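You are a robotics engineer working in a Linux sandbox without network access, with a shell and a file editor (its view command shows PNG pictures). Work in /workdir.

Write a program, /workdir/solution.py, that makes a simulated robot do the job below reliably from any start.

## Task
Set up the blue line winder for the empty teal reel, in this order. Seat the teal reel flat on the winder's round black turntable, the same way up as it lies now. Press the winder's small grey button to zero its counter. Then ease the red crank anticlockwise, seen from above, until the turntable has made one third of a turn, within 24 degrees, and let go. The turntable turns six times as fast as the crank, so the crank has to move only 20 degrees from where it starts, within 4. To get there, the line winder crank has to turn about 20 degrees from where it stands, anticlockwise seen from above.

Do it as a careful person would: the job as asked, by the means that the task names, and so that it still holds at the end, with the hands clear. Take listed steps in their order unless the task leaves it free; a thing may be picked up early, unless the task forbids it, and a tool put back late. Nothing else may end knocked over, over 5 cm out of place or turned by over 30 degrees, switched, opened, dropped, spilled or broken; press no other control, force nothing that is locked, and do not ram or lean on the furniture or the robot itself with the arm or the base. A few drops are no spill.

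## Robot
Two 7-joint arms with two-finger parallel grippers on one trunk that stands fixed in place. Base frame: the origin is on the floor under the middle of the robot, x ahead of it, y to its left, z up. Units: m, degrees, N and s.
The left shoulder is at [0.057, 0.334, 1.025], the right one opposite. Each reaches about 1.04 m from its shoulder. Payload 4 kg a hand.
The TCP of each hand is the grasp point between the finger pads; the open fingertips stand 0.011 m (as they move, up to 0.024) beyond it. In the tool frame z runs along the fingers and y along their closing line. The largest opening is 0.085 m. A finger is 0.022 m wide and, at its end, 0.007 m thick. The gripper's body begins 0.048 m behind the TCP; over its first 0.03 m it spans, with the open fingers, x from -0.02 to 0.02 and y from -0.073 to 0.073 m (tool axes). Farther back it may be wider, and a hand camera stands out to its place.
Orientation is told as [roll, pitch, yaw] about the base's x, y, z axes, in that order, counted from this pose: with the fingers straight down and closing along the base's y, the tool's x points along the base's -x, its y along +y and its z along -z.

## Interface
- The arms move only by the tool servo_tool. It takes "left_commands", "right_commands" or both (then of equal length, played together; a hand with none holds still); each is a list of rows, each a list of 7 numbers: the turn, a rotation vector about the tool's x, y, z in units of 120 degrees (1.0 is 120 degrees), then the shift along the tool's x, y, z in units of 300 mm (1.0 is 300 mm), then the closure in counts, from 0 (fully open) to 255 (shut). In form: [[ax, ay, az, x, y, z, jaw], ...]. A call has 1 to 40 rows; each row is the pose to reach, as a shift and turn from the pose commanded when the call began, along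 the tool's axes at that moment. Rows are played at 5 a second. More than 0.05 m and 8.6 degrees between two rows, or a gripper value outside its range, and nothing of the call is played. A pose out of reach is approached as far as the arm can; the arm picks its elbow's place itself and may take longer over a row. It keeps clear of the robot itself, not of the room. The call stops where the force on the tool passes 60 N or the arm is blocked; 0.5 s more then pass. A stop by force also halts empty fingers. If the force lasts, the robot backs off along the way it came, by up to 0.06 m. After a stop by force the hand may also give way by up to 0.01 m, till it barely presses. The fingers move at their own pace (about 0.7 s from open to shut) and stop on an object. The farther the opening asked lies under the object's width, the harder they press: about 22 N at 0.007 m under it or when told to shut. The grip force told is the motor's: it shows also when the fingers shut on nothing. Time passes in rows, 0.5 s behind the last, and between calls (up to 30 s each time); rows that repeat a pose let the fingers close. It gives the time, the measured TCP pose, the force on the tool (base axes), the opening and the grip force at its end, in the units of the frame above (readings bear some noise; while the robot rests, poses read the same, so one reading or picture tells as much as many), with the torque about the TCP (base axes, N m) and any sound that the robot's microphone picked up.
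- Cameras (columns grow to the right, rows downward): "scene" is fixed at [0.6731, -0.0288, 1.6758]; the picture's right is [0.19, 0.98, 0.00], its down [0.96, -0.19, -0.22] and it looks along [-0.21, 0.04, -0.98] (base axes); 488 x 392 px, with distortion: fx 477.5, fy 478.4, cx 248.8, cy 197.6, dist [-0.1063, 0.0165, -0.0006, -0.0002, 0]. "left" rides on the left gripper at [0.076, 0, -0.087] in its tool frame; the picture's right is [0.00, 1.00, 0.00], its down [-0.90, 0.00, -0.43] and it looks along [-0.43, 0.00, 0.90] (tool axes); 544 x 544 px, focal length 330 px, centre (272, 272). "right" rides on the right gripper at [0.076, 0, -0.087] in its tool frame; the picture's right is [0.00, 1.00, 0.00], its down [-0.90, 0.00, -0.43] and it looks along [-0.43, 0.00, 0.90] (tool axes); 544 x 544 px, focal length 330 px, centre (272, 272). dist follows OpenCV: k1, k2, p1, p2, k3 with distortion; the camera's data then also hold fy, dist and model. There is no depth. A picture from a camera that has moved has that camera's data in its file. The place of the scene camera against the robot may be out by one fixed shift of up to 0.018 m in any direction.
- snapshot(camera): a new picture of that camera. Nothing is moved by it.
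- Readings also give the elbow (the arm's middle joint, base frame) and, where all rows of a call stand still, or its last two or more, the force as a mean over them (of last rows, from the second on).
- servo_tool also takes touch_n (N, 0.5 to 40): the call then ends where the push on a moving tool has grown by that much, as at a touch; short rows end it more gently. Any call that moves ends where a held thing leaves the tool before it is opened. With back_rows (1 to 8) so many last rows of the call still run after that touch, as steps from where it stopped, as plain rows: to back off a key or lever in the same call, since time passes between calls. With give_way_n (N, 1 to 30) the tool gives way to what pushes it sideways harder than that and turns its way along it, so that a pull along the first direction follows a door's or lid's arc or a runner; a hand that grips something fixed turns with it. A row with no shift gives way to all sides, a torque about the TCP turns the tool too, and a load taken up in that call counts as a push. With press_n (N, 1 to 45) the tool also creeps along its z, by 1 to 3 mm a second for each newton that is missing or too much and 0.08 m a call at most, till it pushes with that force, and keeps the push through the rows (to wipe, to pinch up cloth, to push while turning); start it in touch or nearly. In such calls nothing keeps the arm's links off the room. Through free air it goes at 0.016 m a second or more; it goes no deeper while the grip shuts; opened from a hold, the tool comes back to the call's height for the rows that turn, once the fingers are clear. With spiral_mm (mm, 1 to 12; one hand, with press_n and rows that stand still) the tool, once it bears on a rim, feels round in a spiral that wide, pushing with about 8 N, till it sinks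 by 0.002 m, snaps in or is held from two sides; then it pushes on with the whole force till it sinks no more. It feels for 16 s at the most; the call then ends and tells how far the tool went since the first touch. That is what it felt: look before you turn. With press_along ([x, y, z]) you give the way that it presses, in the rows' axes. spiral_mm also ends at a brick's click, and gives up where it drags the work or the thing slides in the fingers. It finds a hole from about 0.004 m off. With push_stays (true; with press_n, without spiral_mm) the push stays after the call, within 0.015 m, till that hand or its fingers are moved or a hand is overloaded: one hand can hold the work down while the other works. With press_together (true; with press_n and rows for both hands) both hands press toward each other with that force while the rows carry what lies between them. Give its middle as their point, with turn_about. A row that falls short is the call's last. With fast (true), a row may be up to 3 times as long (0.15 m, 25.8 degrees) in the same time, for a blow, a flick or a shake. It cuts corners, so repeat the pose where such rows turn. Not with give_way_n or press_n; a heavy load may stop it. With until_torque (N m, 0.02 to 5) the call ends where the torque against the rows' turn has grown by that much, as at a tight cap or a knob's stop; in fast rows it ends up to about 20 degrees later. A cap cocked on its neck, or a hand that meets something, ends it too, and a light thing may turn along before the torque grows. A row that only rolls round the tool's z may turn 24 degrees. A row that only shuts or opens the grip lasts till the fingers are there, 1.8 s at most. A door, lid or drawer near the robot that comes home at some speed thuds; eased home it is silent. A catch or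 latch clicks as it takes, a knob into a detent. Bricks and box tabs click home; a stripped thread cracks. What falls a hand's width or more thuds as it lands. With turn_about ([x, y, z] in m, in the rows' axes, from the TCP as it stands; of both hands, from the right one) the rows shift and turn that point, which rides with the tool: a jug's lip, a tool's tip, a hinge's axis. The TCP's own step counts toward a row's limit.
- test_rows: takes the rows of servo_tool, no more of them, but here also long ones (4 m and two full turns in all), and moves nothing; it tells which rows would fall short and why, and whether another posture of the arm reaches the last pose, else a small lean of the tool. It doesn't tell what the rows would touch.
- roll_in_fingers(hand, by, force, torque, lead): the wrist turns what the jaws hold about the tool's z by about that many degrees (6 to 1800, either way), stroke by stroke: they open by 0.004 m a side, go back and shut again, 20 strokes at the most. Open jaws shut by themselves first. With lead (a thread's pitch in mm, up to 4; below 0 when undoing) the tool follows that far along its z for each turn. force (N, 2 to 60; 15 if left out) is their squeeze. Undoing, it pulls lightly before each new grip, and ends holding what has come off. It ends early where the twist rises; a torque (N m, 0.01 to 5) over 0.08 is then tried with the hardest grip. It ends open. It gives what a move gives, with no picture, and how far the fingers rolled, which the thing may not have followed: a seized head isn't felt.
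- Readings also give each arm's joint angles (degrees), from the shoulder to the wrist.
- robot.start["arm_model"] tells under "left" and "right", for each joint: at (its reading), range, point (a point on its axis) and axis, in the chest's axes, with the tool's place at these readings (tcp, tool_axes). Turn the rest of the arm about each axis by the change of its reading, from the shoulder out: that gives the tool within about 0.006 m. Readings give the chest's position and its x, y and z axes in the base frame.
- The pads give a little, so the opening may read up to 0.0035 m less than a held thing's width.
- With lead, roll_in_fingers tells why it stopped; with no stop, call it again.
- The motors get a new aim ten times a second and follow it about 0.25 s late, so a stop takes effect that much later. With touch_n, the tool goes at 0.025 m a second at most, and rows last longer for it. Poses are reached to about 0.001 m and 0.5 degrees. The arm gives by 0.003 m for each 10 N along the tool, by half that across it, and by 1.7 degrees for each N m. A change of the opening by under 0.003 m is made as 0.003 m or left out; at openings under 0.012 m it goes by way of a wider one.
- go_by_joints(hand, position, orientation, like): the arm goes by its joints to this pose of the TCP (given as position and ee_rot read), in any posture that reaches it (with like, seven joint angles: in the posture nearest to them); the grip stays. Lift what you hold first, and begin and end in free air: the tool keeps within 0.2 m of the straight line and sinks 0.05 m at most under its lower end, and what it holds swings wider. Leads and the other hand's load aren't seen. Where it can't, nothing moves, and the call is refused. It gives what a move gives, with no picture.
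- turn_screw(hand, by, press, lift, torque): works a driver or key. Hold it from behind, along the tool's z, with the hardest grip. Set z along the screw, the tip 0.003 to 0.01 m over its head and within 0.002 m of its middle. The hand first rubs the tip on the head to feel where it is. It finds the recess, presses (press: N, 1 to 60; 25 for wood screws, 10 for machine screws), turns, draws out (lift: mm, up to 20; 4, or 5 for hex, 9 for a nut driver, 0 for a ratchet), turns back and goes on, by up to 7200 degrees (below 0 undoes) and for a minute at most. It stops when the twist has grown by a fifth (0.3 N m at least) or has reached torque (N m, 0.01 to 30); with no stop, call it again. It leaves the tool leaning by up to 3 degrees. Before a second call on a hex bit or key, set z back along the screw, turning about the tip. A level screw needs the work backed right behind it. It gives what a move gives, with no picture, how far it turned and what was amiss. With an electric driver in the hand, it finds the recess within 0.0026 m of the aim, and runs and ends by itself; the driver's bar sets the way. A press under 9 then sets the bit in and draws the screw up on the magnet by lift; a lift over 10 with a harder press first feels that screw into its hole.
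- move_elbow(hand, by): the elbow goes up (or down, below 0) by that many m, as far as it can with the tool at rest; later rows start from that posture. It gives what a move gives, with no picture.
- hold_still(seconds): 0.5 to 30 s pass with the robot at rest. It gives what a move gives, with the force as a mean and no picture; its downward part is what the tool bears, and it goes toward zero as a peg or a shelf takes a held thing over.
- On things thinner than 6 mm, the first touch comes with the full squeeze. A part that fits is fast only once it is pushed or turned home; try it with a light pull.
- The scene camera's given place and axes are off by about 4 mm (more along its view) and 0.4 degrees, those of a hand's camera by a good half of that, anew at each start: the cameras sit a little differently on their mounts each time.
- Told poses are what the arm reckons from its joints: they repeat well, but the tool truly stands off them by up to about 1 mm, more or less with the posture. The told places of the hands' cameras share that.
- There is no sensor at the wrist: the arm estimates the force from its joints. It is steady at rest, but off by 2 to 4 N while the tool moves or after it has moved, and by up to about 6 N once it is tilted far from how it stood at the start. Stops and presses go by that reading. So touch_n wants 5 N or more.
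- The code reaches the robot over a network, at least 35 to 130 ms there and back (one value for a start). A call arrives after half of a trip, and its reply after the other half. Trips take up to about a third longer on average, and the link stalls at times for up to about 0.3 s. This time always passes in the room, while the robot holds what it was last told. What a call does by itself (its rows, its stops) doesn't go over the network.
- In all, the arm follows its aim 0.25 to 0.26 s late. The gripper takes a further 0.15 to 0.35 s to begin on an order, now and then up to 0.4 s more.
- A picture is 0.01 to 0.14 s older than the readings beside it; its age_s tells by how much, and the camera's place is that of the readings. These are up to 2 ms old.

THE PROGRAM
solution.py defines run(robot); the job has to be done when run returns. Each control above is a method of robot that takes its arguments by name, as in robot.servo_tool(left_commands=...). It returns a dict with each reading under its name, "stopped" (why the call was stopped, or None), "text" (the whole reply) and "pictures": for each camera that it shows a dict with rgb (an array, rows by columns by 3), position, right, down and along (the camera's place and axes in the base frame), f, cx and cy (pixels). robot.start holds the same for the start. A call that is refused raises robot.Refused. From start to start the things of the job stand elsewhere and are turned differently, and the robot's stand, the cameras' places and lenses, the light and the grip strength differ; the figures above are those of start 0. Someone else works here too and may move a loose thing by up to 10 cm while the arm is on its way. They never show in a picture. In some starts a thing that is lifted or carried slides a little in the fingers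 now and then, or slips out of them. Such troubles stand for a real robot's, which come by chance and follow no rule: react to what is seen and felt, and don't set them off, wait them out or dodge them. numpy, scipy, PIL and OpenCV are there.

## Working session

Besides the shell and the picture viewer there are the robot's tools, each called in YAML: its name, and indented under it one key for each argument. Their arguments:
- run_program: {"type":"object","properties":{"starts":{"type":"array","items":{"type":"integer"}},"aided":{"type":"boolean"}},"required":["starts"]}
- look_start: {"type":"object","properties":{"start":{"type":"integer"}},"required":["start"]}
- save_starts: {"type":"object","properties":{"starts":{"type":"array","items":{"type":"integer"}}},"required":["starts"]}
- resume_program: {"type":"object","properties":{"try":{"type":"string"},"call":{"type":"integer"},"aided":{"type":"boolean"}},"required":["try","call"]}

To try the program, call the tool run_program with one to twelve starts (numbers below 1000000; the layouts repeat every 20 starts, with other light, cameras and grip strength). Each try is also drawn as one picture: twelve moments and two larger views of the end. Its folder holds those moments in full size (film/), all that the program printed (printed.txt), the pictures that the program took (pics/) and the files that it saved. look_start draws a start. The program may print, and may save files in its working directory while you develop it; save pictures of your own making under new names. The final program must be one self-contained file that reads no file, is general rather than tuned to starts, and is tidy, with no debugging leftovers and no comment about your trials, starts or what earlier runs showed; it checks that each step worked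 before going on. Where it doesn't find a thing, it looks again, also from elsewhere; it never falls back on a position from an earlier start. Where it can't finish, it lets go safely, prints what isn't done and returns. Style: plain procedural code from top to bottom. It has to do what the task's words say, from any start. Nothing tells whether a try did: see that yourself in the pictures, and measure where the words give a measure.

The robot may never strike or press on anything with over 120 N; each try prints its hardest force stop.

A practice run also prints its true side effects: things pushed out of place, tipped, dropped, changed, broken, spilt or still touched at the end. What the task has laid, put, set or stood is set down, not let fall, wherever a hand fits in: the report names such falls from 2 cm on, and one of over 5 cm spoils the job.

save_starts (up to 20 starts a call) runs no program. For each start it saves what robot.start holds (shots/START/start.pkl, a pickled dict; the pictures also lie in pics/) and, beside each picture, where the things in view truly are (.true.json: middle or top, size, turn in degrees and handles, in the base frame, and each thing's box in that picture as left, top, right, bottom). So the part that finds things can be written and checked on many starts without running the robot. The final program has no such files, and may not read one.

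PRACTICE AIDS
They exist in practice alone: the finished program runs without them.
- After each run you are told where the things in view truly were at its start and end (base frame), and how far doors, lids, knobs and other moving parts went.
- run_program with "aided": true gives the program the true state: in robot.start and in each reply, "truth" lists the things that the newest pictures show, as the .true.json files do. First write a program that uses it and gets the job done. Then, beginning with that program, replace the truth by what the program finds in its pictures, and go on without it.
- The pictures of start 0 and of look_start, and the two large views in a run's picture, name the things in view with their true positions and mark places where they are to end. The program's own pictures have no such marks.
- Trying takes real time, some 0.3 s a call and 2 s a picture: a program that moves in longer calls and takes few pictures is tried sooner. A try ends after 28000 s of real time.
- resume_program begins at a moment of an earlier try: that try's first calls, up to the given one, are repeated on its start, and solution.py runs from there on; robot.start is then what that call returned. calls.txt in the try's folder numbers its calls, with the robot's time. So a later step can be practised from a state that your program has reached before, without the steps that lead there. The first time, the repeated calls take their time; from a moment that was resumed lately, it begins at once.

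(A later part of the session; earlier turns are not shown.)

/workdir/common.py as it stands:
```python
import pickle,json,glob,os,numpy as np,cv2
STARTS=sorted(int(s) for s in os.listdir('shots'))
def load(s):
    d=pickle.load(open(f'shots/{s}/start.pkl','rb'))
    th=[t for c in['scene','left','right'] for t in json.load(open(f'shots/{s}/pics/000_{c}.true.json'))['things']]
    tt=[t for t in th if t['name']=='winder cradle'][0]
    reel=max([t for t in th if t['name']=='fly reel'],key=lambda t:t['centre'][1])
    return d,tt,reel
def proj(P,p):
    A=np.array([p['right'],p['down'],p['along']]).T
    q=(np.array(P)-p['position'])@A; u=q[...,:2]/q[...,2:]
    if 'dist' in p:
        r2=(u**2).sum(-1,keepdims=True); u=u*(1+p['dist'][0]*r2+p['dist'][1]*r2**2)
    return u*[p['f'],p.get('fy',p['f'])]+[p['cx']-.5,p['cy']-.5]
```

View /workdir/view/m.png

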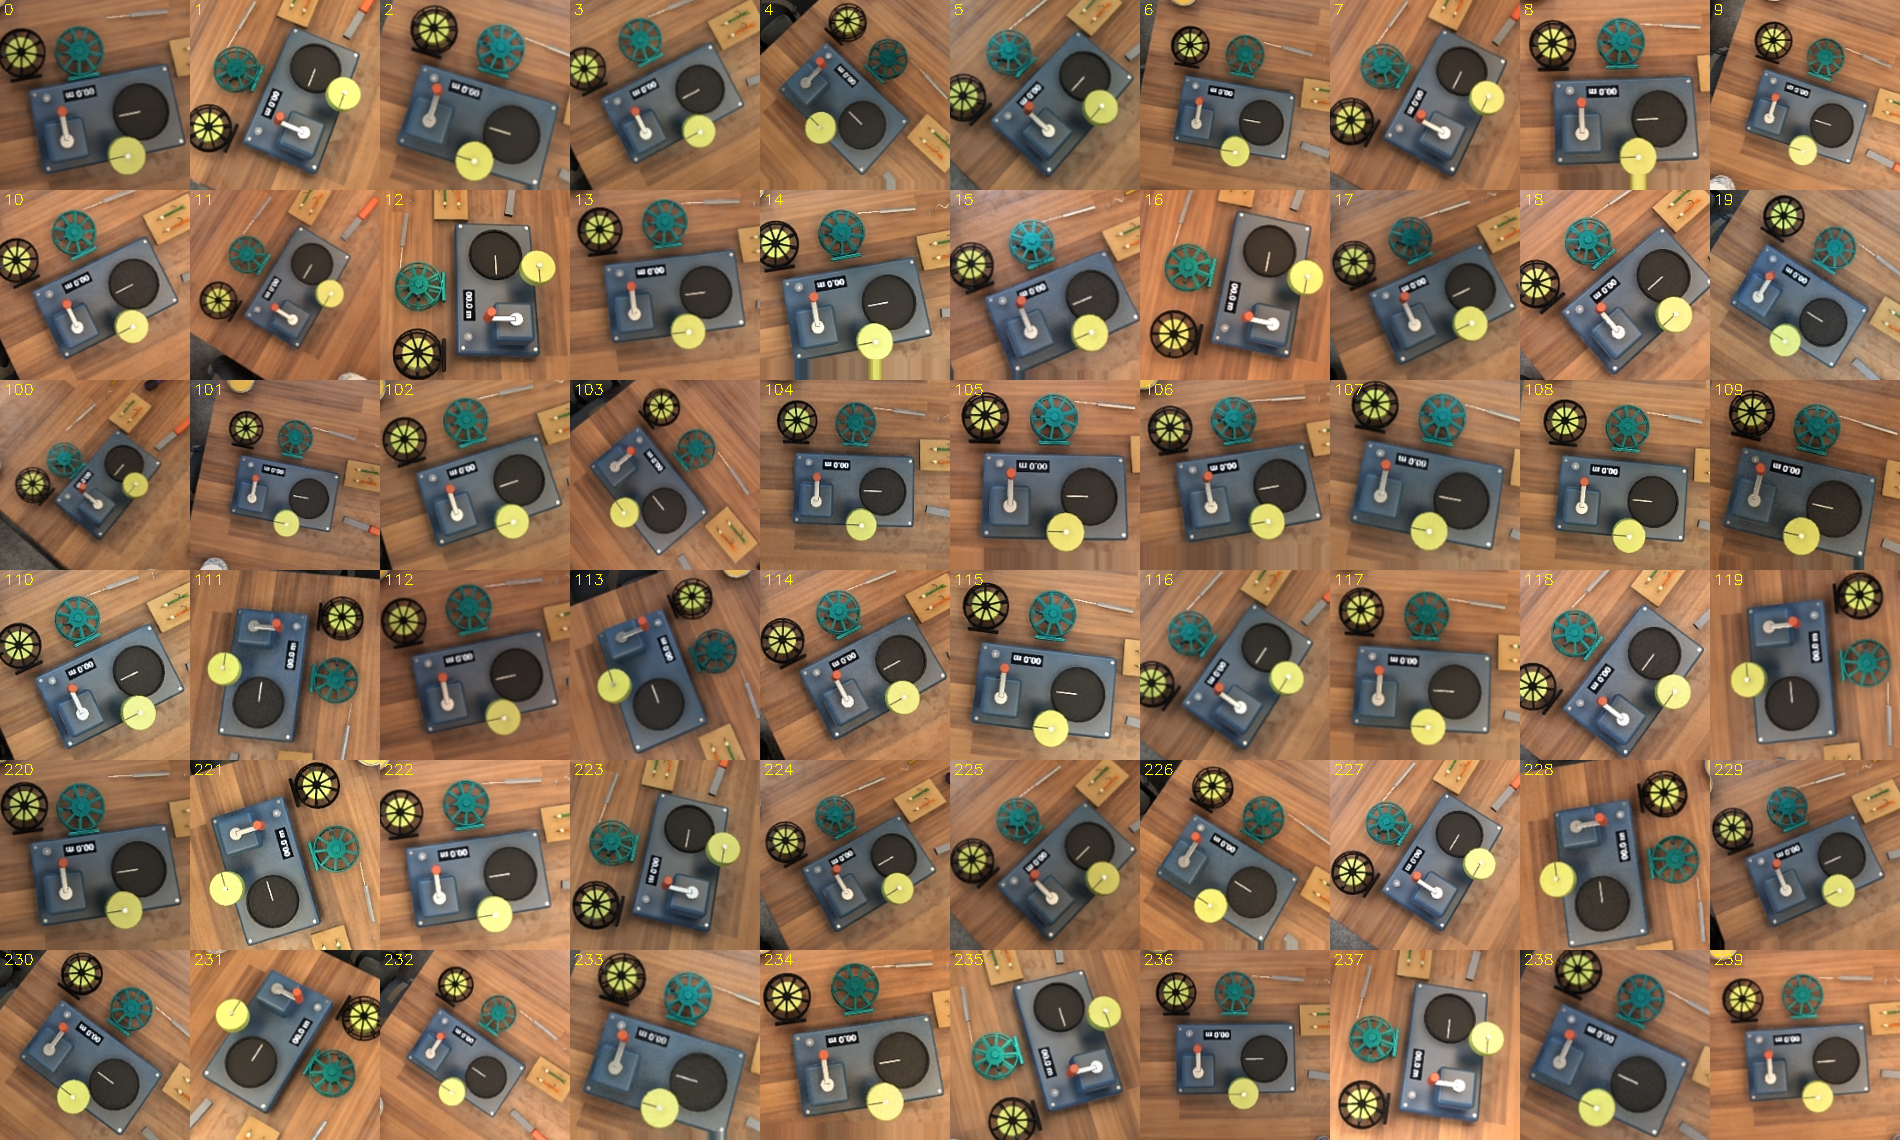

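```bash
cd /workdir; cat > p1_vision.py <<'E'
"""Seat the teal reel on the line winder, zero the counter, ease the crank 20 degrees on.

The reel is wider than the jaws, so it is carried by its knob. The hands work rolled half
a turn and leaning forward: that adds reach and points their cameras straight down.
Lengths are in metres and angles in degrees. A pose is a pair (position, axes).
"""
from types import SimpleNamespace

import cv2
import numpy as np
from scipy.spatial.transform import Rotation

UP = np.array([0.0, 0.0, 1.0])

# The winder, from the middle of the turntable's floor; x points away from its front edge.
BASE_X, BASE_Y, BASE_HEIGHT = (-0.075, 0.075), (-0.18, 0.07), 0.034
DISH_RADIUS, DISH_LIP, DISH_HEIGHT = 0.05, 0.006, 0.009
BUTTON, BUTTON_RADIUS = np.array([-0.055, -0.16, 0.0]), 0.008
HUB, HUB_RADIUS = np.array([0.02, -0.14, 0.05]), 0.011
HOUSING_RADIUS = 0.05
CRANK_ARM, HANDLE_RADIUS, HANDLE_LENGTH, HANDLE_TOP = 0.05, 0.008, 0.04, 0.094
SPOOL, SPOOL_RADIUS = np.array([0.06, -0.05, 0.07]), 0.03
GEAR = 6.0

# The reel, from the middle of its underside; x points to its knob.
REEL_RADIUS, REEL_HEIGHT = 0.045, 0.028
KNOB, KNOB_WIDTH = np.array([0.031, 0.0, REEL_HEIGHT]), 0.009


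class Trouble(Exception):
    """A step that could not be done."""


# ---------------------------------------------------------------- geometry

def spin(axis, angle):
    return Rotation.from_euler(axis, angle, degrees=True).as_matrix()


def wrap(angle):
    return (angle + 180.0) % 360.0 - 180.0


def bearing(vector):
    return np.degrees(np.arctan2(vector[1], vector[0]))


def tilt(axes):
    return np.degrees(np.arccos(np.clip(axes[2, 2], -1.0, 1.0)))


def levelling(axes):
    """The shortest turn that stands the z of these axes upright."""
    return Rotation.align_vectors([UP], [axes[:, 2]])[0].as_matrix()


def placed(pose, points):
    return pose[0] + np.asarray(points) @ pose[1].T


def box(xs, ys, zs):
    return np.array([[x, y, z] for x in xs for y in ys for z in zs])


def cylinder(radius, heights, sides=24):
    angles = np.arange(sides) * 2 * np.pi / sides
    return np.array([[radius * np.cos(a), radius * np.sin(a), z] for z in heights for a in angles])


def reel_parts():
    """The teal parts of the reel as convex sets of corners."""
    parts = [cylinder(0.02, (0.003, 0.025)), cylinder(0.009, (REEL_HEIGHT, 0.031)),
             box((-0.0295, 0.0295), (REEL_RADIUS, 0.051), (0.01, 0.02))]
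    for z in (0.0, REEL_HEIGHT - 0.003):
        rim = box((0.0419, 0.0445), (-0.007, 0.007), (z + 0.0003, z + 0.0027))
        spoke = box((0.0, 0.0425), (-0.0022, 0.0022), (z + 0.001, z + 0.002))
        parts += [rim @ spin("z", a).T for a in range(9, 360, 18)]
        parts += [spoke @ spin("z", a).T for a in range(0, 360, 40)]
    return parts


REEL_PARTS = reel_parts()
REEL_CORNERS = np.vstack(REEL_PARTS)
REEL_SPLITS = np.cumsum([len(part) for part in REEL_PARTS])[:-1]


# ---------------------------------------------------------------- pictures

def camera_axes(pic):
    return np.array([pic["right"], pic["down"], pic["along"]]).T


def project(pic, points):
    """Pixels (column, row) at which points show."""
    seen = (np.asarray(points) - pic["position"]) @ camera_axes(pic)
    flat = np.clip(seen[..., :2] / np.maximum(seen[..., 2:], 1e-3), -3.0, 3.0)
    k1, k2 = pic.get("dist", (0.0, 0.0))[:2]
    square = np.minimum((flat ** 2).sum(-1, keepdims=True), 1.0)
    flat = flat * (1 + k1 * square + k2 * square ** 2)
    return flat * [pic["f"], pic.get("fy", pic["f"])] + [pic["cx"] - 0.5, pic["cy"] - 0.5]


def sample(image, pixels):
    pixels = pixels.astype(np.float32)
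    return cv2.remap(image, pixels[..., 0], pixels[..., 1], cv2.INTER_LINEAR)


def blur(image, sigma):
    return cv2.GaussianBlur(np.asarray(image, np.float32), (0, 0), sigma)


def grid(middle, half, cell, z):
    """A level square of points; rows run along x and columns along y."""
    steps = np.arange(-round(half / cell), round(half / cell) + 1) * cell
    xs, ys = np.meshgrid(middle[0] + steps, middle[1] + steps, indexing="ij")
    return np.dstack([xs, ys, np.full_like(xs, z)])


def channels(pic):
    return cv2.split(blur(pic["rgb"], 0.5))


def teal_mask(pic):
    red, green, blue = channels(pic)
    return (green - red > 0.1 * green + 4) & (blue - green < 0.25 * (green - red) + 2)


def redness(pic):
    red, green, blue = channels(pic)
    return red - 2 * green + blue


def greyness(pic):
    """High on bare metal and grey, low on the winder's blue."""
    red, _, blue = channels(pic)
    return red - 0.7 * blue


def darkness(pic):
    return -channels(pic)[2]


def winder_pattern(yaw, cell):
    """The winder from above, round the middle of its base: blue, bright and yellow layers."""
    middle = np.array([np.mean(BASE_X), np.mean(BASE_Y), 0.0])
    points = grid((0.0, 0.0), 0.15, cell, 0.0) @ spin("z", yaw) + middle
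    x, y = points[..., 0], points[..., 1]
    base = (x > BASE_X[0]) & (x < BASE_X[1]) & (y > BASE_Y[0]) & (y < BASE_Y[1])
    dish = np.hypot(x, y) < DISH_RADIUS
    spool = np.hypot(x - SPOOL[0], y - SPOOL[1]) < SPOOL_RADIUS
    layers = np.dstack([base * (1.0 - 0.6 * dish), -0.3 * base - 0.7 * dish, spool])
    return blur(layers, 0.7), middle


def match_winder(pic, middle, half, cell, heights, yaws):
    """The winder's pose that suits the picture best among those given, and its score."""
    red, green, blue = channels(pic)
    cool = np.clip((blue - red) / (blue + red + 10) * 2.5 + 0.6, 0, 1)
    bright = np.clip(green / np.median(green), 0, 1.1)
    yellow = ((green > 0.9 * red) & (blue < 0.7 * green) & (bright > 1)).astype(np.float32)
    patterns = [winder_pattern(yaw, cell) for yaw in yaws]
    best = (None, -1.0)
    for z in heights:
        points = grid(middle, half + 0.15, cell, z)
        level, raised = project(pic, points), project(pic, points + SPOOL[2] * UP)
        view = blur(np.dstack([sample(cool, level), sample(bright - 1, level),
                               sample(yellow, raised)]), 0.7)
        for yaw, (pattern, centre) in zip(yaws, patterns):
            _, score, _, (column, row) = cv2.minMaxLoc(
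                cv2.matchTemplate(view, pattern, cv2.TM_CCOEFF_NORMED))
            if score > best[1]:
                axes, edge = spin("z", yaw), len(pattern) // 2
                best = ((points[row + edge, column + edge] - axes @ centre, axes), score)
    return best


def spot_winder(pic, near=None):
    """The winder's pose to a centimetre or so, or None."""
    if near is None:
        lowest, highest = pic["position"][2] - 0.55, max(pic["position"][2] - 1.0, 0.2)
        heights = pic["position"][2] - np.exp(np.arange(np.log(highest), np.log(lowest), 0.07))
        near, _ = match_winder(pic, (0.65, 0.0), 0.5, 0.008, heights, range(0, 360, 10))
    drop = pic["position"][2] - near[0][2]
    pose, score = match_winder(
        pic, placed(near, [np.mean(BASE_X), np.mean(BASE_Y), 0.0]), 0.05, 0.003,
        near[0][2] + max(0.08 * drop, 0.05) * np.linspace(-1, 1, 13),
        bearing(near[1][:, 0]) + np.arange(-8, 9, 2))
    return (pose, score)


def fit_round(pic, feature, top, radius, height, within, free_height=False):
    """The middle of the top of an upright round part, inside which the feature is higher.

    The part's outline is slid to the best edges within reach of the guess and then fitted
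    to them. Gives None where under half of the outline lies on edges.
    """
    smooth = blur(feature, 1.0)
    slope = np.dstack(np.gradient(smooth)[::-1])
    normals = cylinder(1.0, (0.0,), 60)[:, :2]
    shape = cylinder(radius, (0.0, -height), 120)
    top = np.array(top, float)

    def outline():
        points = top + shape[np.argmax(normals @ project(pic, top + shape).T, axis=1)]
        return points, project(pic, points)

    def edges(pixels):
        return -(sample(slope, pixels) * normals).sum(-1)

    pixel = np.linalg.norm(top - pic["position"]) / pic["f"]
    shifts = grid((0.0, 0.0), within, pixel, 0.0).reshape(-1, 1, 3)
    strength = edges(project(pic, outline()[0] + shifts))
    top += shifts[np.argmax((np.sign(strength) * np.sqrt(np.abs(strength))).sum(1)), 0]
    moves = np.eye(3)[:3 if free_height else 2]
    for span in (4.0, 3.0, 2.5):
        points, pixels = outline()
        steps = np.arange(-span, span + 0.01, 0.1)
        strength = blur(edges(pixels + steps[:, None, None] * normals).T[..., None], 0.01)
        strength = cv2.blur(strength, (11, 1))
        offset, peak = steps[strength.argmax(1)], strength.max(1)
        usable = (peak > max(1.0, 0.25 * np.median(peak))) & (np.abs(offset) < span - 0.05)
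        gains = np.stack([((project(pic, points + 1e-4 * move) - pixels) * normals).sum(1) / 1e-4
                          for move in moves], axis=1)
        miss = offset
        for softness in (2.0, 1.0, 0.5, 0.5):
            weight = usable / np.sqrt(1 + (miss / softness) ** 2)
            change = np.linalg.lstsq(gains * weight[:, None], offset * weight, rcond=None)[0]
            miss = offset - gains @ change
        top += change @ moves
    return top, np.mean(usable & (np.abs(miss) < 1.0)), np.median(miss[usable])


def spot_reel(pic, z):
    """Roughly where the reel lies, given the height it lies at, or None."""
    cell = 0.003
    points = grid((0.65, 0.0), 0.6, cell, z + REEL_HEIGHT / 2)
    view = sample(teal_mask(pic).astype(np.float32), project(pic, points))
    disc = np.linalg.norm(grid((0.0, 0.0), REEL_RADIUS, cell, 0.0), axis=2) < REEL_RADIUS
    _, share, _, (column, row) = cv2.minMaxLoc(blur(cv2.filter2D(view, -1, disc / disc.sum()), 2))
    return np.array([*points[row, column, :2], z]), share


def draw_reel(pic, pose, corner, size):
    """How much of each pixel of a square window the reel covers at this pose."""
    fine = 3
    pixels = (project(pic, placed(pose, REEL_CORNERS)) - corner + 0.5) * fine - 0.5
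    canvas = np.zeros((size * fine, size * fine), np.uint8)
    for part in np.split(np.round(pixels * 16).astype(np.int32), REEL_SPLITS):
        cv2.fillConvexPoly(canvas, cv2.convexHull(part), 255, cv2.LINE_8, 4)
    return cv2.resize(canvas, (size, size), interpolation=cv2.INTER_AREA) / np.float32(255)


def fit_reel(pic, position, axes=None):
    """The reel's pose in a hand camera's picture, or None; without axes any yaw is tried."""
    pixel = ((position - pic["position"]) @ pic["along"]) / pic["f"]
    size = int(0.14 / pixel)
    corner = np.round(project(pic, position + REEL_HEIGHT / 2 * UP)) - size // 2
    window = corner + np.dstack(np.meshgrid(np.arange(size), np.arange(size)))
    seen = sample(teal_mask(pic).astype(np.float32), window)
    fingers_row = pic["cy"] + 0.08 * pic["f"]
    in_sight = (sample(np.ones(pic["rgb"].shape[:2], np.float32), window) > 0) & (window[..., 1] < fingers_row)

    def misfit(pose, softness):
        drawn = draw_reel(pic, pose, corner, size)
        excess = blur(drawn - seen, softness / pixel)
        return np.where(in_sight, excess, np.minimum(excess, 0))[::2, ::2].ravel()

    def nudged(pose, step):
        turned = Rotation.from_rotvec(step[3:] / REEL_RADIUS).as_matrix() @ pose[1]
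        return pose[0] + step[:3] + (pose[1] - turned)[:, 2] * REEL_HEIGHT / 2, turned

    def improved(pose, softness, free, rounds):
        probes = np.diag([1, 1, 3, 2, 2, 1])[free] * softness / 2
        for _ in range(rounds):
            now = misfit(pose, softness)
            gains = np.stack([(misfit(nudged(pose, probe), softness)
                               - misfit(nudged(pose, -probe), softness)) / 2 for probe in probes], 1)
            step = np.clip(np.linalg.lstsq(gains, -now, rcond=1e-4)[0], -4, 4)
            pose = nudged(pose, step @ probes)
            if np.abs(step).max() < 0.2:
                break
        return pose

    def best_yaw(pose, angles, softness):
        return min(((pose[0], pose[1] @ spin("z", angle)) for angle in angles),
                   key=lambda turned: (misfit(turned, softness) ** 2).sum())

    if axes is None:
        pose = improved((position, np.eye(3)), 0.003, [0, 1, 2], 4)
        pose = best_yaw(pose, range(0, 360, 8), 0.002)
    else:
        pose = (position, axes)
    every = list(range(6))
    pose = improved(pose, 0.0025, every, 6)
    pose = improved(best_yaw(pose, range(0, 360, 40), 0.001), 0.0012, every, 6)
    pose = improved(pose, 0.0006, every, 4)
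    drawn = draw_reel(pic, pose, corner, size)
    explained = (seen * (blur(drawn, 1.0) > 0.2)).sum() / max(seen.sum(), 1.0)
    found = (seen * drawn)[in_sight].sum() / max(drawn[in_sight].sum(), 1.0)
    return pose, explained, found
E
cat > t2.py <<'E'
from common import load,STARTS
from p1_vision import *
import time
rows=[]
for s in STARTS:
    d,tt,reel=load(s); out=f'{s:4d}'
    for c in ['scene','left','right']:
        p=d['pictures'][c]; t=time.time()
        (pos,ax),sc=spot_winder(p); t=time.time()-t
        rp,sh=spot_reel(p,0.76)
        out+=f" | {c[0]} {sc:.2f} {np.round((pos-tt['top'])*1000).astype(int)} {wrap(bearing(ax[:,0])):.0f} reel {sh:.2f} {np.round((rp-reel['centre'])[:2]*1000+[3,0]).astype(int)}"
    print(out,f'{t:.1f}s')
E
time python3 t2.py
```

```text
   0 | s 0.71 [ 0 -5 48] 0 reel 0.61 [13  6] | l 0.63 [136  23 130] -180 reel 0.65 [16  3] | r 0.60 [-161 -610  -16] 78 reel 0.84 [4 3] 2.7s
   1 | s 0.68 [ -7 -14  40] 0 reel 0.69 [2 1] | l 0.60 [-35   1  16] 6 reel 0.68 [14 -2] | r 0.71 [-548 -116 -176] 0 reel 0.51 [ -61 -620] 2.9s
   2 | s 0.72 [ 8  7 29] 0 reel 0.66 [10 10] | l 0.67 [-23  -1  14] 2 reel 0.68 [10  4] | r 0.60 [ -54 -130   90] -70 reel 0.70 [10  4] 2.7s
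   3 | s 0.72 [-24 -11  33] 0 reel 0.61 [-8  2] | l 0.69 [-26  -3  13] -2 reel 0.67 [13  2] | r 0.60 [-198 -605  -18] 78 reel 0.76 [-2 -4] 2.9s
   4 | s 0.71 [ -7 -14  17] 0 reel 0.57 [  2 -13] | l 0.72 [-540   -3 -196] 0 reel 0.66 [14  2] | r 0.69 [-543 -163 -195] 0 reel 0.71 [-115 -589] 2.8s
   5 | s 0.70 [-6 -8 43] 0 reel 0.77 [-3 11] | l 0.68 [-19   2   9] -2 reel 0.75 [3 5] | r 0.61 [-207 -635  -32] 84 reel 0.75 [9 2] 2.8s
   6 | s 0.73 [ 6 -6 33] 0 reel 0.55 [17  1] | l 0.71 [-549   31 -275] 0 reel 0.67 [14 -2] | r 0.69 [-540  -99  -75] 0 reel 0.37 [-7 -2] 2.7s
   7 | s 0.68 [  0 -13  44] 0 reel 0.68 [10  4] | l 0.66 [262  65  20] -180 reel 0.64 [4 1] | r 0.59 [ 165 -170  102] 0 reel 0.70 [-8 -2] 2.8s
   8 | s 0.70 [ 3  0 25] 0 reel 0.62 [10  8] | l 0.64 [203  10  70] -180 reel 0.66 [13  5] | r 0.60 [-126 -626  -85] 70 reel 0.72 [10  2] 2.7s
   9 | s 0.71 [ 1  5 26] 0 reel 0.55 [17 14] | l 0.72 [-546   -3 -221] 0 reel 0.66 [8 2] | r 0.67 [-554 -155 -210] 0 reel 0.49 [ -94 -601] 2.8s
  10 | s 0.71 [-14  -8  32] 0 reel 0.60 [-3  2] | l 0.65 [-24   2  12] 2 reel 0.71 [9 2] | r 0.60 [-166 -613  -17] 76 reel 0.81 [6 2] 2.7s
  11 | s 0.68 [-15  -1  25] 0 reel 0.58 [-1  7] | l 0.73 [-549   36 -223] 0 reel 0.66 [11 -2] | r 0.69 [-540 -122  -90] 0 reel 0.19 [ -16 -611] 3.0s
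  12 | s 0.67 [-10 -29  37] 0 reel 0.71 [  7 -11] | l 0.60 [ 82  20 141] -178 reel 0.63 [10  7] | r 0.60 [-36 -17  20] -2 reel 0.55 [-8 -2] 2.8s
  13 | s 0.72 [-21   0  31] 0 reel 0.60 [-11   8] | l 0.69 [-33  -3  22] 2 reel 0.70 [10 -1] | r 0.64 [-290 -636  -20] 88 reel 0.75 [-2 -1] 2.8s
  14 | s 0.71 [  1 -24  30] 0 reel 0.65 [  5 -13] | l 0.72 [-549   -8 -243] 0 reel 0.68 [11  5] | r 0.66 [-543 -180 -146] 0 reel 0.39 [-13  17] 2.9s
  15 | s 0.70 [16 -9 34] 0 reel 0.77 [15  2] | l 0.65 [-21   5  12] -2 reel 0.68 [6 2] | r 0.61 [ -77 -626  -13] -96 reel 0.74 [ 3 -1] 2.8s
  16 | s 0.65 [ 3 -8 46] 0 reel 0.62 [19  8] | l 0.65 [-34   0  17] 2 reel 0.71 [10 -1] | r 0.61 [-181 -590  -31] 70 reel 0.66 [-8  2] 2.8s
  17 | s 0.69 [ 3 -2 27] 0 reel 0.66 [11  8] | l 0.72 [-546    3 -217] 0 reel 0.67 [14  5] | r 0.67 [-543 -171 -184] 0 reel 0.33 [-10  20] 2.8s
  18 | s 0.70 [ 5 -3 38] 0 reel 0.67 [12  8] | l 0.66 [223   5  54] -180 reel 0.66 [12  5] | r 0.61 [ -48 -654  -48] -110 reel 0.68 [12 -1] 2.7s
  19 | s 0.76 [ 0  0 32] 0 reel 0.61 [12  5] | l 0.66 [-29   5  18] 2 reel 0.67 [12  8] | r 0.60 [-171 -622  -37] 76 reel 0.73 [12 -1] 2.7s
 100 | s 0.67 [  2 -21  49] 0 reel 0.74 [7 0] | l 0.65 [210 -24  53] -180 reel 0.68 [7 0] | r 0.61 [-174 -613  -23] 76 reel 0.84 [4 0] 2.6s
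 101 | s 0.74 [ 3 -6 28] 0 reel 0.59 [14  4] | l 0.68 [207  84  23] -180 reel 0.46 [326 400] | r 0.69 [-549 -196  -44] -180 reel 0.38 [-181 -620] 2.9s
 102 | s 0.72 [-8 -1 39] 0 reel 0.65 [ 1 10] | l 0.70 [142  46  74] -180 reel 0.55 [328 403] | r 0.68 [-548 -114 -279] 0 reel 0.60 [-8  1] 2.9s
 103 | s 0.72 [  6 -11  34] 0 reel 0.50 [ 19 -13] | l 0.66 [-27   0  11] 2 reel 0.71 [10  5] | r 0.64 [-180 -613    3] -88 reel 0.70 [1 8] 2.9s
 104 | s 0.73 [-13 -16  39] 0 reel 0.60 [-1 -7] | l 0.73 [-548    2 -183] 0 reel 0.69 [11  2] | r 0.67 [-552 -154 -257] 0 reel 0.19 [-28  14] 2.7s
 105 | s 0.70 [-3  0 28] 0 reel 0.68 [0 8] | l 0.67 [-19   5  11] -2 reel 0.71 [6 5] | r 0.61 [-186 -618  -21] 80 reel 0.76 [ 9 -1] 2.8s
 106 | s 0.70 [-5  2 27] 0 reel 0.71 [-4 10] | l 0.73 [-545   55 -193] 0 reel 0.52 [14 10] | r 0.57 [ -95 -143  140] -62 reel 0.78 [11  1] 2.7s
 107 | s 0.73 [-8 -1 24] 0 reel 0.67 [-5  4] | l 0.62 [-29   1  18] 2 reel 0.64 [13  1] | r 0.55 [ -71 -134  132] -62 reel 0.72 [ 7 -2] 2.6s
 108 | s 0.72 [ 0  0 44] 0 reel 0.62 [10 11] | l 0.68 [124  -3  78] -180 reel 0.69 [10  2] | r 0.56 [  49 -258  150] 0 reel 0.68 [-5 -1] 2.8s
 109 | s 0.68 [ 12 -11  40] 0 reel 0.67 [11 -7] | l 0.69 [-37   3  20] -2 reel 0.71 [5 2] | r 0.61 [-175 -637  -61] 70 reel 0.73 [17  5] 2.6s
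 110 | s 0.73 [  5 -11  33] 0 reel 0.68 [12  2] | l 0.68 [-24   2  14] -2 reel 0.69 [9 5] | r 0.66 [-277 -643  -21] 92 reel 0.82 [ -54 -613] 2.6s
 111 | s 0.75 [-10  13  43] 0 reel 0.60 [11 10] | l 0.60 [ 237 -215   22] -92 reel 0.41 [326 400] | r 0.67 [-545 -126  -52] 0 reel 0.26 [-22  10] 2.7s
 112 | s 0.70 [-10  -6  34] 0 reel 0.57 [1 7] | l 0.65 [305 -24  21] -180 reel 0.64 [13  1] | r 0.62 [-47 -25  28] -2 reel 0.48 [-17  -5] 2.9s
 113 | s 0.74 [-6  3 23] 0 reel 0.60 [4 2] | l 0.68 [139   7  81] -180 reel 0.66 [7 2] | r 0.60 [-206 -607  -26] 76 reel 0.69 [-8  2] 2.9s
 114 | s 0.69 [-7  3 37] 0 reel 0.68 [-1 14] | l 0.67 [123  55  76] -178 reel 0.42 [326 395] | r 0.66 [-543 -186 -122] 0 reel 0.49 [-13   8] 2.8s
 115 | s 0.72 [  5 -11  32] 0 reel 0.65 [ 9 -4] | l 0.64 [-27   2  23] 2 reel 0.70 [15  2] | r 0.65 [-251 -660  -55] 88 reel 0.94 [ -78 -601] 2.9s
 116 | s 0.70 [-11 -17  31] 0 reel 0.71 [-2 -7] | l 0.62 [120  28  98] -178 reel 0.59 [1 5] | r 0.61 [-188 -613  -33] 72 reel 0.69 [-2 -1] 2.9s
 117 | s 0.70 [  3 -16  32] 0 reel 0.56 [ 11 -10] | l 0.74 [-543    0 -170] 0 reel 0.69 [14 -1] | r 0.69 [-546 -150 -244] 0 reel 0.63 [ -22 -589] 2.8s
 118 | s 0.72 [  2 -16  33] 0 reel 0.63 [12 -7] | l 0.67 [-18  -3   9] 2 reel 0.69 [12 -1] | r 0.60 [-192 -628  -24] 84 reel 0.76 [ 9 -1] 2.9s
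 119 | s 0.74 [-19  -3  33] 0 reel 0.54 [ 0 -4] | l 0.63 [-24  -1   9] 2 reel 0.66 [6 2] | r 0.61 [-162 -619  -35] 72 reel 0.73 [12 -4] 2.9s
 220 | s 0.71 [-6 -5 34] 0 reel 0.65 [1 6] | l 0.68 [-24   0  19] -2 reel 0.70 [13 -3] | r 0.63 [-272 -636  -10] 90 reel 0.78 [10  0] 2.6s
 221 | s 0.74 [-2  4 39] 0 reel 0.59 [17 10] | l 0.73 [-549   42 -238] 0 reel 0.64 [8 1] | r 0.56 [ -86 -118  116] -60 reel 0.88 [  62 -620] 2.7s
 222 | s 0.72 [  0 -20  38] 0 reel 0.61 [10 -8] | l 0.64 [  2 334  71] 102 reel 0.69 [13  1] | r 0.70 [-553 -123 -262] 0 reel 0.58 [-11  10] 2.8s
 223 | s 0.70 [ -8 -23  28] 0 reel 0.72 [ 4 -7] | l 0.66 [162  12 110] -180 reel 0.69 [13  2] | r 0.61 [-190 -610  -47] 70 reel 0.65 [1 5] 2.6s
 224 | s 0.68 [  6 -13  35] 0 reel 0.69 [ 8 -1] | l 0.74 [-543    2 -155] 0 reel 0.69 [14  8] | r 0.66 [-543 -189 -112] -180 reel 0.51 [-7 14] 2.8s
 225 | s 0.67 [10 -8 40] 0 reel 0.71 [15  8] | l 0.67 [-16   5  12] -2 reel 0.70 [9 5] | r 0.61 [-140 -653  -60] 74 reel 0.70 [12 -4] 2.6s
 226 | s 0.70 [ 6 -1 24] 0 reel 0.60 [11 -2] | l 0.71 [-546   47 -200] 0 reel 0.65 [11  1] | r 0.71 [-543 -113 -205] 0 reel 0.50 [-103 -530] 2.7s
 227 | s 0.71 [-5 -9 40] 0 reel 0.69 [4 7] | l 0.68 [ 82   6 138] -178 reel 0.68 [4 7] | r 0.61 [-31 -20  21] -2 reel 0.70 [-2 -2] 2.8s
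 228 | s 0.74 [-13  16  32] 0 reel 0.58 [ 4 14] | l 0.63 [-34   5  22] 4 reel 0.66 [13  2] | r 0.60 [-106 -617   -6] -96 reel 0.64 [-11   2] 2.9s
 229 | s 0.70 [ -7 -11  37] 0 reel 0.67 [-1 -4] | l 0.74 [-543   13 -134] 0 reel 0.66 [11 -1] | r 0.71 [-546 -142 -227] 0 reel 0.50 [-10  -7] 2.8s
 230 | s 0.73 [ 0  5 26] 0 reel 0.61 [3 8] | l 0.61 [-20   2  11] -2 reel 0.64 [ 9 -1] | r 0.61 [ -84 -649  -34] -100 reel 0.73 [ 9 -1] 2.8s
 231 | s 0.74 [-12  -7  22] 0 reel 0.89 [  65 -611] | l 0.68 [-543   39 -195] 0 reel 0.62 [14  1] | r 0.53 [ -97 -129  110] -62 reel 0.70 [ 8 -2] 2.7s
 232 | s 0.74 [ 3 -9 24] 0 reel 0.51 [22 -2] | l 0.68 [165  46  72] -180 reel 0.65 [10 10] | r 0.70 [-550 -106 -273] 0 reel 0.67 [-5  4] 2.7s
 233 | s 0.72 [ 5  3 18] 0 reel 0.68 [7 5] | l 0.64 [315 186  11] 0 reel 0.58 [7 2] | r 0.60 [ -37 -144   83] -70 reel 0.67 [10 -7] 2.7s
 234 | s 0.66 [-5  0 33] 0 reel 0.58 [5 8] | l 0.73 [-549   -6 -258] 0 reel 0.70 [11  2] | r 0.69 [-546 -141 -234] 0 reel 0.64 [-124 -559] 2.9s
 235 | s 0.71 [ -9 -21  48] 0 reel 0.73 [15 -1] | l 0.65 [124   2 133] -180 reel 0.65 [9 5] | r 0.60 [-164 -604  -16] 80 reel 0.77 [6 5] 2.8s
 236 | s 0.74 [-16 -16  37] 0 reel 0.56 [-2 -4] | l 0.55 [-23   0   8] -2 reel 0.59 [13  2] | r 0.65 [-546 -131 -105] 0 reel 0.62 [-2 -7] 2.7s
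 237 | s 0.71 [ -7 -27  44] 0 reel 0.68 [  8 -13] | l 0.73 [-548   -3 -194] 0 reel 0.70 [5 2] | r 0.69 [-549 -150 -212] 0 reel 0.57 [-130 -577] 2.9s
 238 | s 0.74 [ 5 -5 23] 0 reel 0.57 [12 -1] | l 0.65 [229  34  66] -180 reel 0.64 [12 -1] | r 0.59 [-126 -640 -130] 70 reel 0.71 [3 2] 2.7s
 239 | s 0.69 [ -6 -13  19] 0 reel 0.53 [ 9 -4] | l 0.68 [-20   3   7] -2 reel 0.70 [6 2] | r 0.61 [ -81 -660  -46] -104 reel 0.67 [9 2] 2.8s
real	7m7.552s
user	7m1.593s
sys	0m1.976s
```

```bash
cd /workdir; cat > t3.py <<'E'
from common import load,STARTS
from p1_vision import *
A=[];B=[];C=[];Y=[];D=[]
for s in STARTS:
    d,tt,reel=load(s)
    for c in ['left','right','scene']:
        p=d['pictures'][c]; im=blur(p['rgb'],0.5)
        c0=np.array(reel['centre'])*[1,1,0]+[-0.003,0,0.786]
        px=project(p,c0+grid((0,0),0.009,0.003,0)); A.append(sample(im,px).reshape(-1,3))
        W=np.array(tt['top'])
        px=project(p,W+[0,-0.1,0]+grid((0,0),0.065,0.008,0)); B.append(sample(im,px).reshape(-1,3))
        m=teal_mask(p); cv=np.zeros(m.shape,np.uint8); q=project(p,c0); cv2.circle(cv,tuple(int(v) for v in q),60,1,-1)
        o=im[m&(cv==0)]; C.append(o[np.random.permutation(len(o))[:100]])
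        if c=='scene':
            Y.append(np.r_[np.median(sample(im,project(p,W+SPOOL+grid((0,0),0.015,0.003,0))).reshape(-1,3),0),np.median(im[...,1])])
            D.append(np.median(sample(im,project(p,W+grid((0,0),0.025,0.003,0))).reshape(-1,3),0))
out=[]
for fx in(0,1):
  im=np.full((700,700,3),255,np.uint8)
  for S,col in((B,(255,0,0)),(C,(0,0,255)),(A,(0,160,0))):
    S=np.vstack(S); r,g,b=S.T
    x=(g-r)/(g+5); y=(b-g)/(g+5) if fx==0 else g/255-0.5
    for u,v in zip(x,y):
        if u>-0.1: cv2.circle(im,(int(100+u*580),int(350-v*600)),1,col,-1)
  for k in range(11): cv2.line(im,(100+58*k,0),(100+58*k,700),(200,200,200)); cv2.line(im,(0,50+60*k),(700,50+60*k),(200,200,200) if k!=5 else (0,0,0))
  out.append(im)
cv2.imwrite('view/m.png',np.hstack(out))
Y=np.array(Y); print('spool g/r',np.percentile(Y[:,1]/Y[:,0],[0,50,100]),'b/g',np.percentile(Y[:,2]/Y[:,1],[0,50,100]),'g/med',np.percentile(Y[:,1]/Y[:,3],[0,50,100])); print('dish',np.percentile(D,[0,50,100],axis=0))
E
python3 t3.py
```

```text
spool g/r [0.91638476 0.97949415 1.06587374] b/g [0.46872398 0.53669605 0.68012995] g/med [1.89531851 2.07510293 2.28599167]
dish [[46.44941711 39.07037354 34.26272583]
 [57.00745201 52.06513405 46.01612091]
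 [71.62237549 64.4992981  57.61880493]]
```

View /workdir/view/m.png

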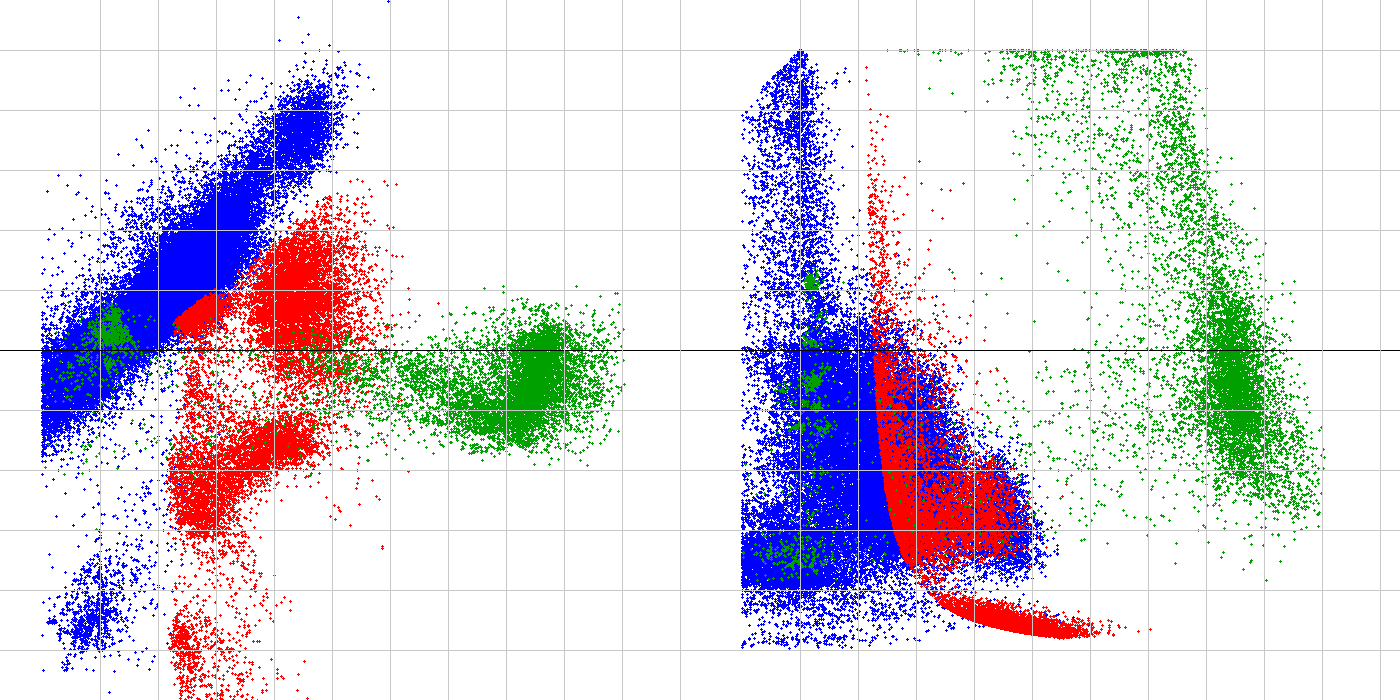

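```bash
cd /workdir; python3 - <<'E'
s=open('p1_vision.py').read()
a=s.index('def teal_mask'); b=s.index('def redness')
s=s[:a]+'''def tealness(pic):
    """1 on the reel's teal and 0 elsewhere."""
    red, green, blue = channels(pic)
    return np.clip(((green - red - np.abs(blue - green)) / (green + 30) - 0.12) / 0.16, 0, 1)


'''+s[b:]
a=s.index('def winder_pattern'); b=s.index('def draw_reel')
s=s[:a]+'''def edge_slopes(feature, sigma):
    return np.dstack(np.gradient(blur(feature, sigma))[::-1])


def fit_round(pic, feature, top, radius, height, within, free_height=False):
    """The middle of the top of an upright round part, inside which the feature is higher.

    The part's outline is slid onto the best edges near the guess and then fitted to them.
    Gives None where too little of the outline lies on edges.
    """
    slopes = edge_slopes(feature, 1.0)
    normals = cylinder(1.0, (0.0,), 60)[:, :2]
    shape = cylinder(radius, (0.0, -height), 120)

    def outline(middle):
        return middle + shape[np.argmax(normals @ project(pic, middle + shape).T, axis=1)]

    def edges(pixels):
        return -(sample(slopes, pixels) * normals).sum(-1)

    cell = np.linalg.norm(top - pic["position"]) / pic["f"]
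    shifts = grid((0.0, 0.0), within, cell, 0.0).reshape(-1, 1, 3)
    strength = edges(project(pic, outline(top) + shifts))
    top = top + shifts[np.argmax((np.sign(strength) * np.sqrt(np.abs(strength))).sum(1)), 0]
    moves = np.eye(3)[:3 if free_height else 2]
    for span in (4.0, 3.0, 2.5):
        points = outline(top)
        pixels, steps = project(pic, points), np.arange(-span, span + 0.01, 0.1)
        strength = cv2.blur(edges(pixels + steps[:, None, None] * normals), (1, 11))
        offset, peak = steps[strength.argmax(0)], strength.max(0)
        usable = (peak > max(1.5, 0.25 * np.median(peak))) & (np.abs(offset) < span - 0.05)
        gains = np.stack([((project(pic, points + 1e-4 * move) - pixels) * normals).sum(1) / 1e-4
                          for move in moves], axis=1)
        miss = offset
        for softness in (2.0, 1.0, 0.5, 0.5):
            weight = usable / np.sqrt(1 + (miss / softness) ** 2)
            change = np.linalg.lstsq(gains * weight[:, None], offset * weight, rcond=None)[0]
            miss = offset - gains @ change
        top = top + change @ moves
    LOG.append(np.mean(usable & (np.abs(miss) < 1.0)))
    return top if np.mean(usable & (np.abs(miss) < 1.0)) > 0.55 else None


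def fit_dish(pic, middle, within):
    """The middle of the turntable's floor, or None."""
    top = fit_round(pic, darkness(pic), middle + DISH_LIP * UP, DISH_RADIUS, DISH_HEIGHT,
                    within, free_height=True)
    return None if top is None else top - DISH_LIP * UP


def spool_rays(pic):
    """Lines of sight to the largest yellow-green blobs."""
    red, green, blue = channels(pic)
    yellow = (green > 0.87 * red) & (blue < 0.75 * green) & (green > 1.1 * np.median(green))
    solid = cv2.morphologyEx(yellow.astype(np.uint8), cv2.MORPH_OPEN, np.ones((9, 9), np.uint8))
    _, _, stats, middles = cv2.connectedComponentsWithStats(solid)
    lens = np.array([[pic["f"], 0, pic["cx"] - 0.5], [0, pic.get("fy", pic["f"]), pic["cy"] - 0.5], [0, 0, 1]])
    rays = []
    for blob in 1 + np.argsort(-stats[1:, cv2.CC_STAT_AREA])[:4]:
        flat = cv2.undistortPoints(middles[blob].reshape(1, 1, 2), lens, pic.get("dist")).ravel()
        rays.append(camera_axes(pic) @ [*flat, 1.0])
    return rays, yellow.astype(np.float32)


def spot_winder(pic):
    """The winder's pose from its yellow spool, black turntable and blue base, or None."""
    red, _, blue = channels(pic)
    light, bluish = blur(np.log(blue + 10), 1.5), (blue > 0.97 * red).astype(np.float32)
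    rays, yellow = spool_rays(pic)
    ring = cylinder(1.0, (0.0,))
    base = np.array([[x, y, 0.0] for x in np.linspace(-0.06, 0.06, 5) for y in np.linspace(-0.17, -0.08, 5)])
    spool = SPOOL - SPOOL_HEIGHT / 2 * UP
    turns = spin("z", np.arange(0, 360, 4))

    def seen(image, spot, points):
        return sample(image, project(pic, spot + (points - spool) @ turns.transpose(0, 2, 1)))

    best, best_score = None, 0.25
    for ray in rays:
        for distance in np.exp(np.arange(np.log(0.12), np.log(1.3), 0.02)):
            spot = pic["position"] + distance * ray
            size = (seen(yellow, spot, spool + 0.8 * SPOOL_RADIUS * ring).mean(1)
                    - seen(yellow, spot, spool + 1.25 * SPOOL_RADIUS * ring).mean(1))
            if size.max() < 0.4:
                continue
            rim = (seen(light, spot, 1.12 * DISH_RADIUS * ring)
                   - seen(light, spot, 0.88 * DISH_RADIUS * ring))
            score = size * np.clip(rim / 0.7, -1, 1).mean(1) * seen(bluish, spot, base).mean(1)
            if score.max() > best_score:
                best, best_score = (spot, turns[score.argmax()]), score.max()
    LOG.append(best_score)
    if best is None:
        return None
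    spot, axes = best
    dish = fit_dish(pic, spot - axes @ spool, 0.01)
    if dish is None:
        return None
    ray = spot - pic["position"]
    spot = pic["position"] + ray * (dish[2] + spool[2] - pic["position"][2]) / ray[2]
    return dish, spin("z", bearing(spot - dish) - bearing(spool))


def spot_reel(pic, z):
    """Roughly where the reel lies on a surface at about this height, or None."""
    cell = 0.003
    points = grid((0.65, 0.0), 0.6, cell, z + REEL_HEIGHT / 2)
    view = sample(tealness(pic), project(pic, points))
    disc = np.linalg.norm(grid((0.0, 0.0), REEL_RADIUS, cell, 0.0), axis=2) < REEL_RADIUS
    _, share, _, (column, row) = cv2.minMaxLoc(blur(cv2.filter2D(view, -1, disc / disc.sum()), 2))
    LOG.append(share)
    return np.array([*points[row, column, :2], z]) if share > 0.15 else None


'''+s[b:]
s=s.replace('seen = sample(teal_mask(pic).astype(np.float32), window)','seen = sample(tealness(pic), window)')
s=s.replace('SPOOL, SPOOL_RADIUS = np.array([0.06, -0.05, 0.07]), 0.03','SPOOL, SPOOL_RADIUS, SPOOL_HEIGHT = np.array([0.06, -0.05, 0.07]), 0.03, 0.02')
s=s.replace('UP = np.array([0.0, 0.0, 1.0])\n','UP = np.array([0.0, 0.0, 1.0])\nLOG = []\n')
open('p1_vision.py','w').write(s)
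E
cat > t2.py <<'E'
from common import load,STARTS
from p1_vision import *
import time,collections
R=collections.defaultdict(list)
for s in STARTS:
    d,tt,reel=load(s)
    for c in ['scene','left','right']:
        p=d['pictures'][c]; t=time.time(); LOG.clear()
        w=spot_winder(p); t=time.time()-t
        rp=spot_reel(p,0.76)
        if w is not None: R[c].append([*((w[0]-tt['top'])*1000),wrap(bearing(w[1][:,0])),*LOG[:2],t])
        elif c=='scene': print(s,'no winder',LOG)
        if rp is not None: R[c+' reel'].append([*((rp-reel['centre'])[:2]*1000+[3,0]),LOG[-1]])
np.set_printoptions(precision=2,suppress=True,linewidth=150)
for k,v in R.items(): print(k,len(v)); print(np.percentile(v,[0,10,50,90,100],axis=0))
E
time python3 t2.py
```

```text
scene 60
[[-18.25 -15.99   1.21  -0.1    0.62   0.83   0.07]
 [ -8.55 -11.66   6.07   0.35   0.68   0.86   0.07]
 [  0.31   0.11  11.4    1.02   0.84   0.95   0.09]
 [  8.73   8.06  16.21   1.83   0.9    1.     0.18]
 [ 15.01  16.56  21.29   2.39   0.95   1.     0.22]]
scene reel 60
[[-11.   -13.     0.31]
 [ -1.    -8.2    0.39]
 [ 11.     3.     0.48]
 [ 18.2   10.     0.55]
 [ 28.    14.     0.66]]
left 43
[[-4.01 -4.48 -7.4  -5.35  0.25  0.82  0.08]
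 [-2.57 -3.09 -3.9  -0.74  0.31  0.95  0.08]
 [ 0.73 -0.37 -0.79  0.96  0.42  1.    0.15]
 [ 4.59  1.73  3.77  4.46  0.64  1.    0.21]
 [ 6.4   5.42  8.6   5.32  0.71  1.    0.29]]
left reel 59
[[-13.    -5.     0.25]
 [  9.    -1.2    0.44]
 [ 14.     2.     0.52]
 [ 17.     5.4    0.56]
 [ 22.    10.     0.59]]
right reel 52
[[-19.    -7.     0.15]
 [ -8.    -4.     0.32]
 [  8.     1.     0.55]
 [ 13.9    8.     0.63]
 [ 18.    20.     0.72]]
real	0m30.766s
user	0m28.512s
sys	0m2.146s
```

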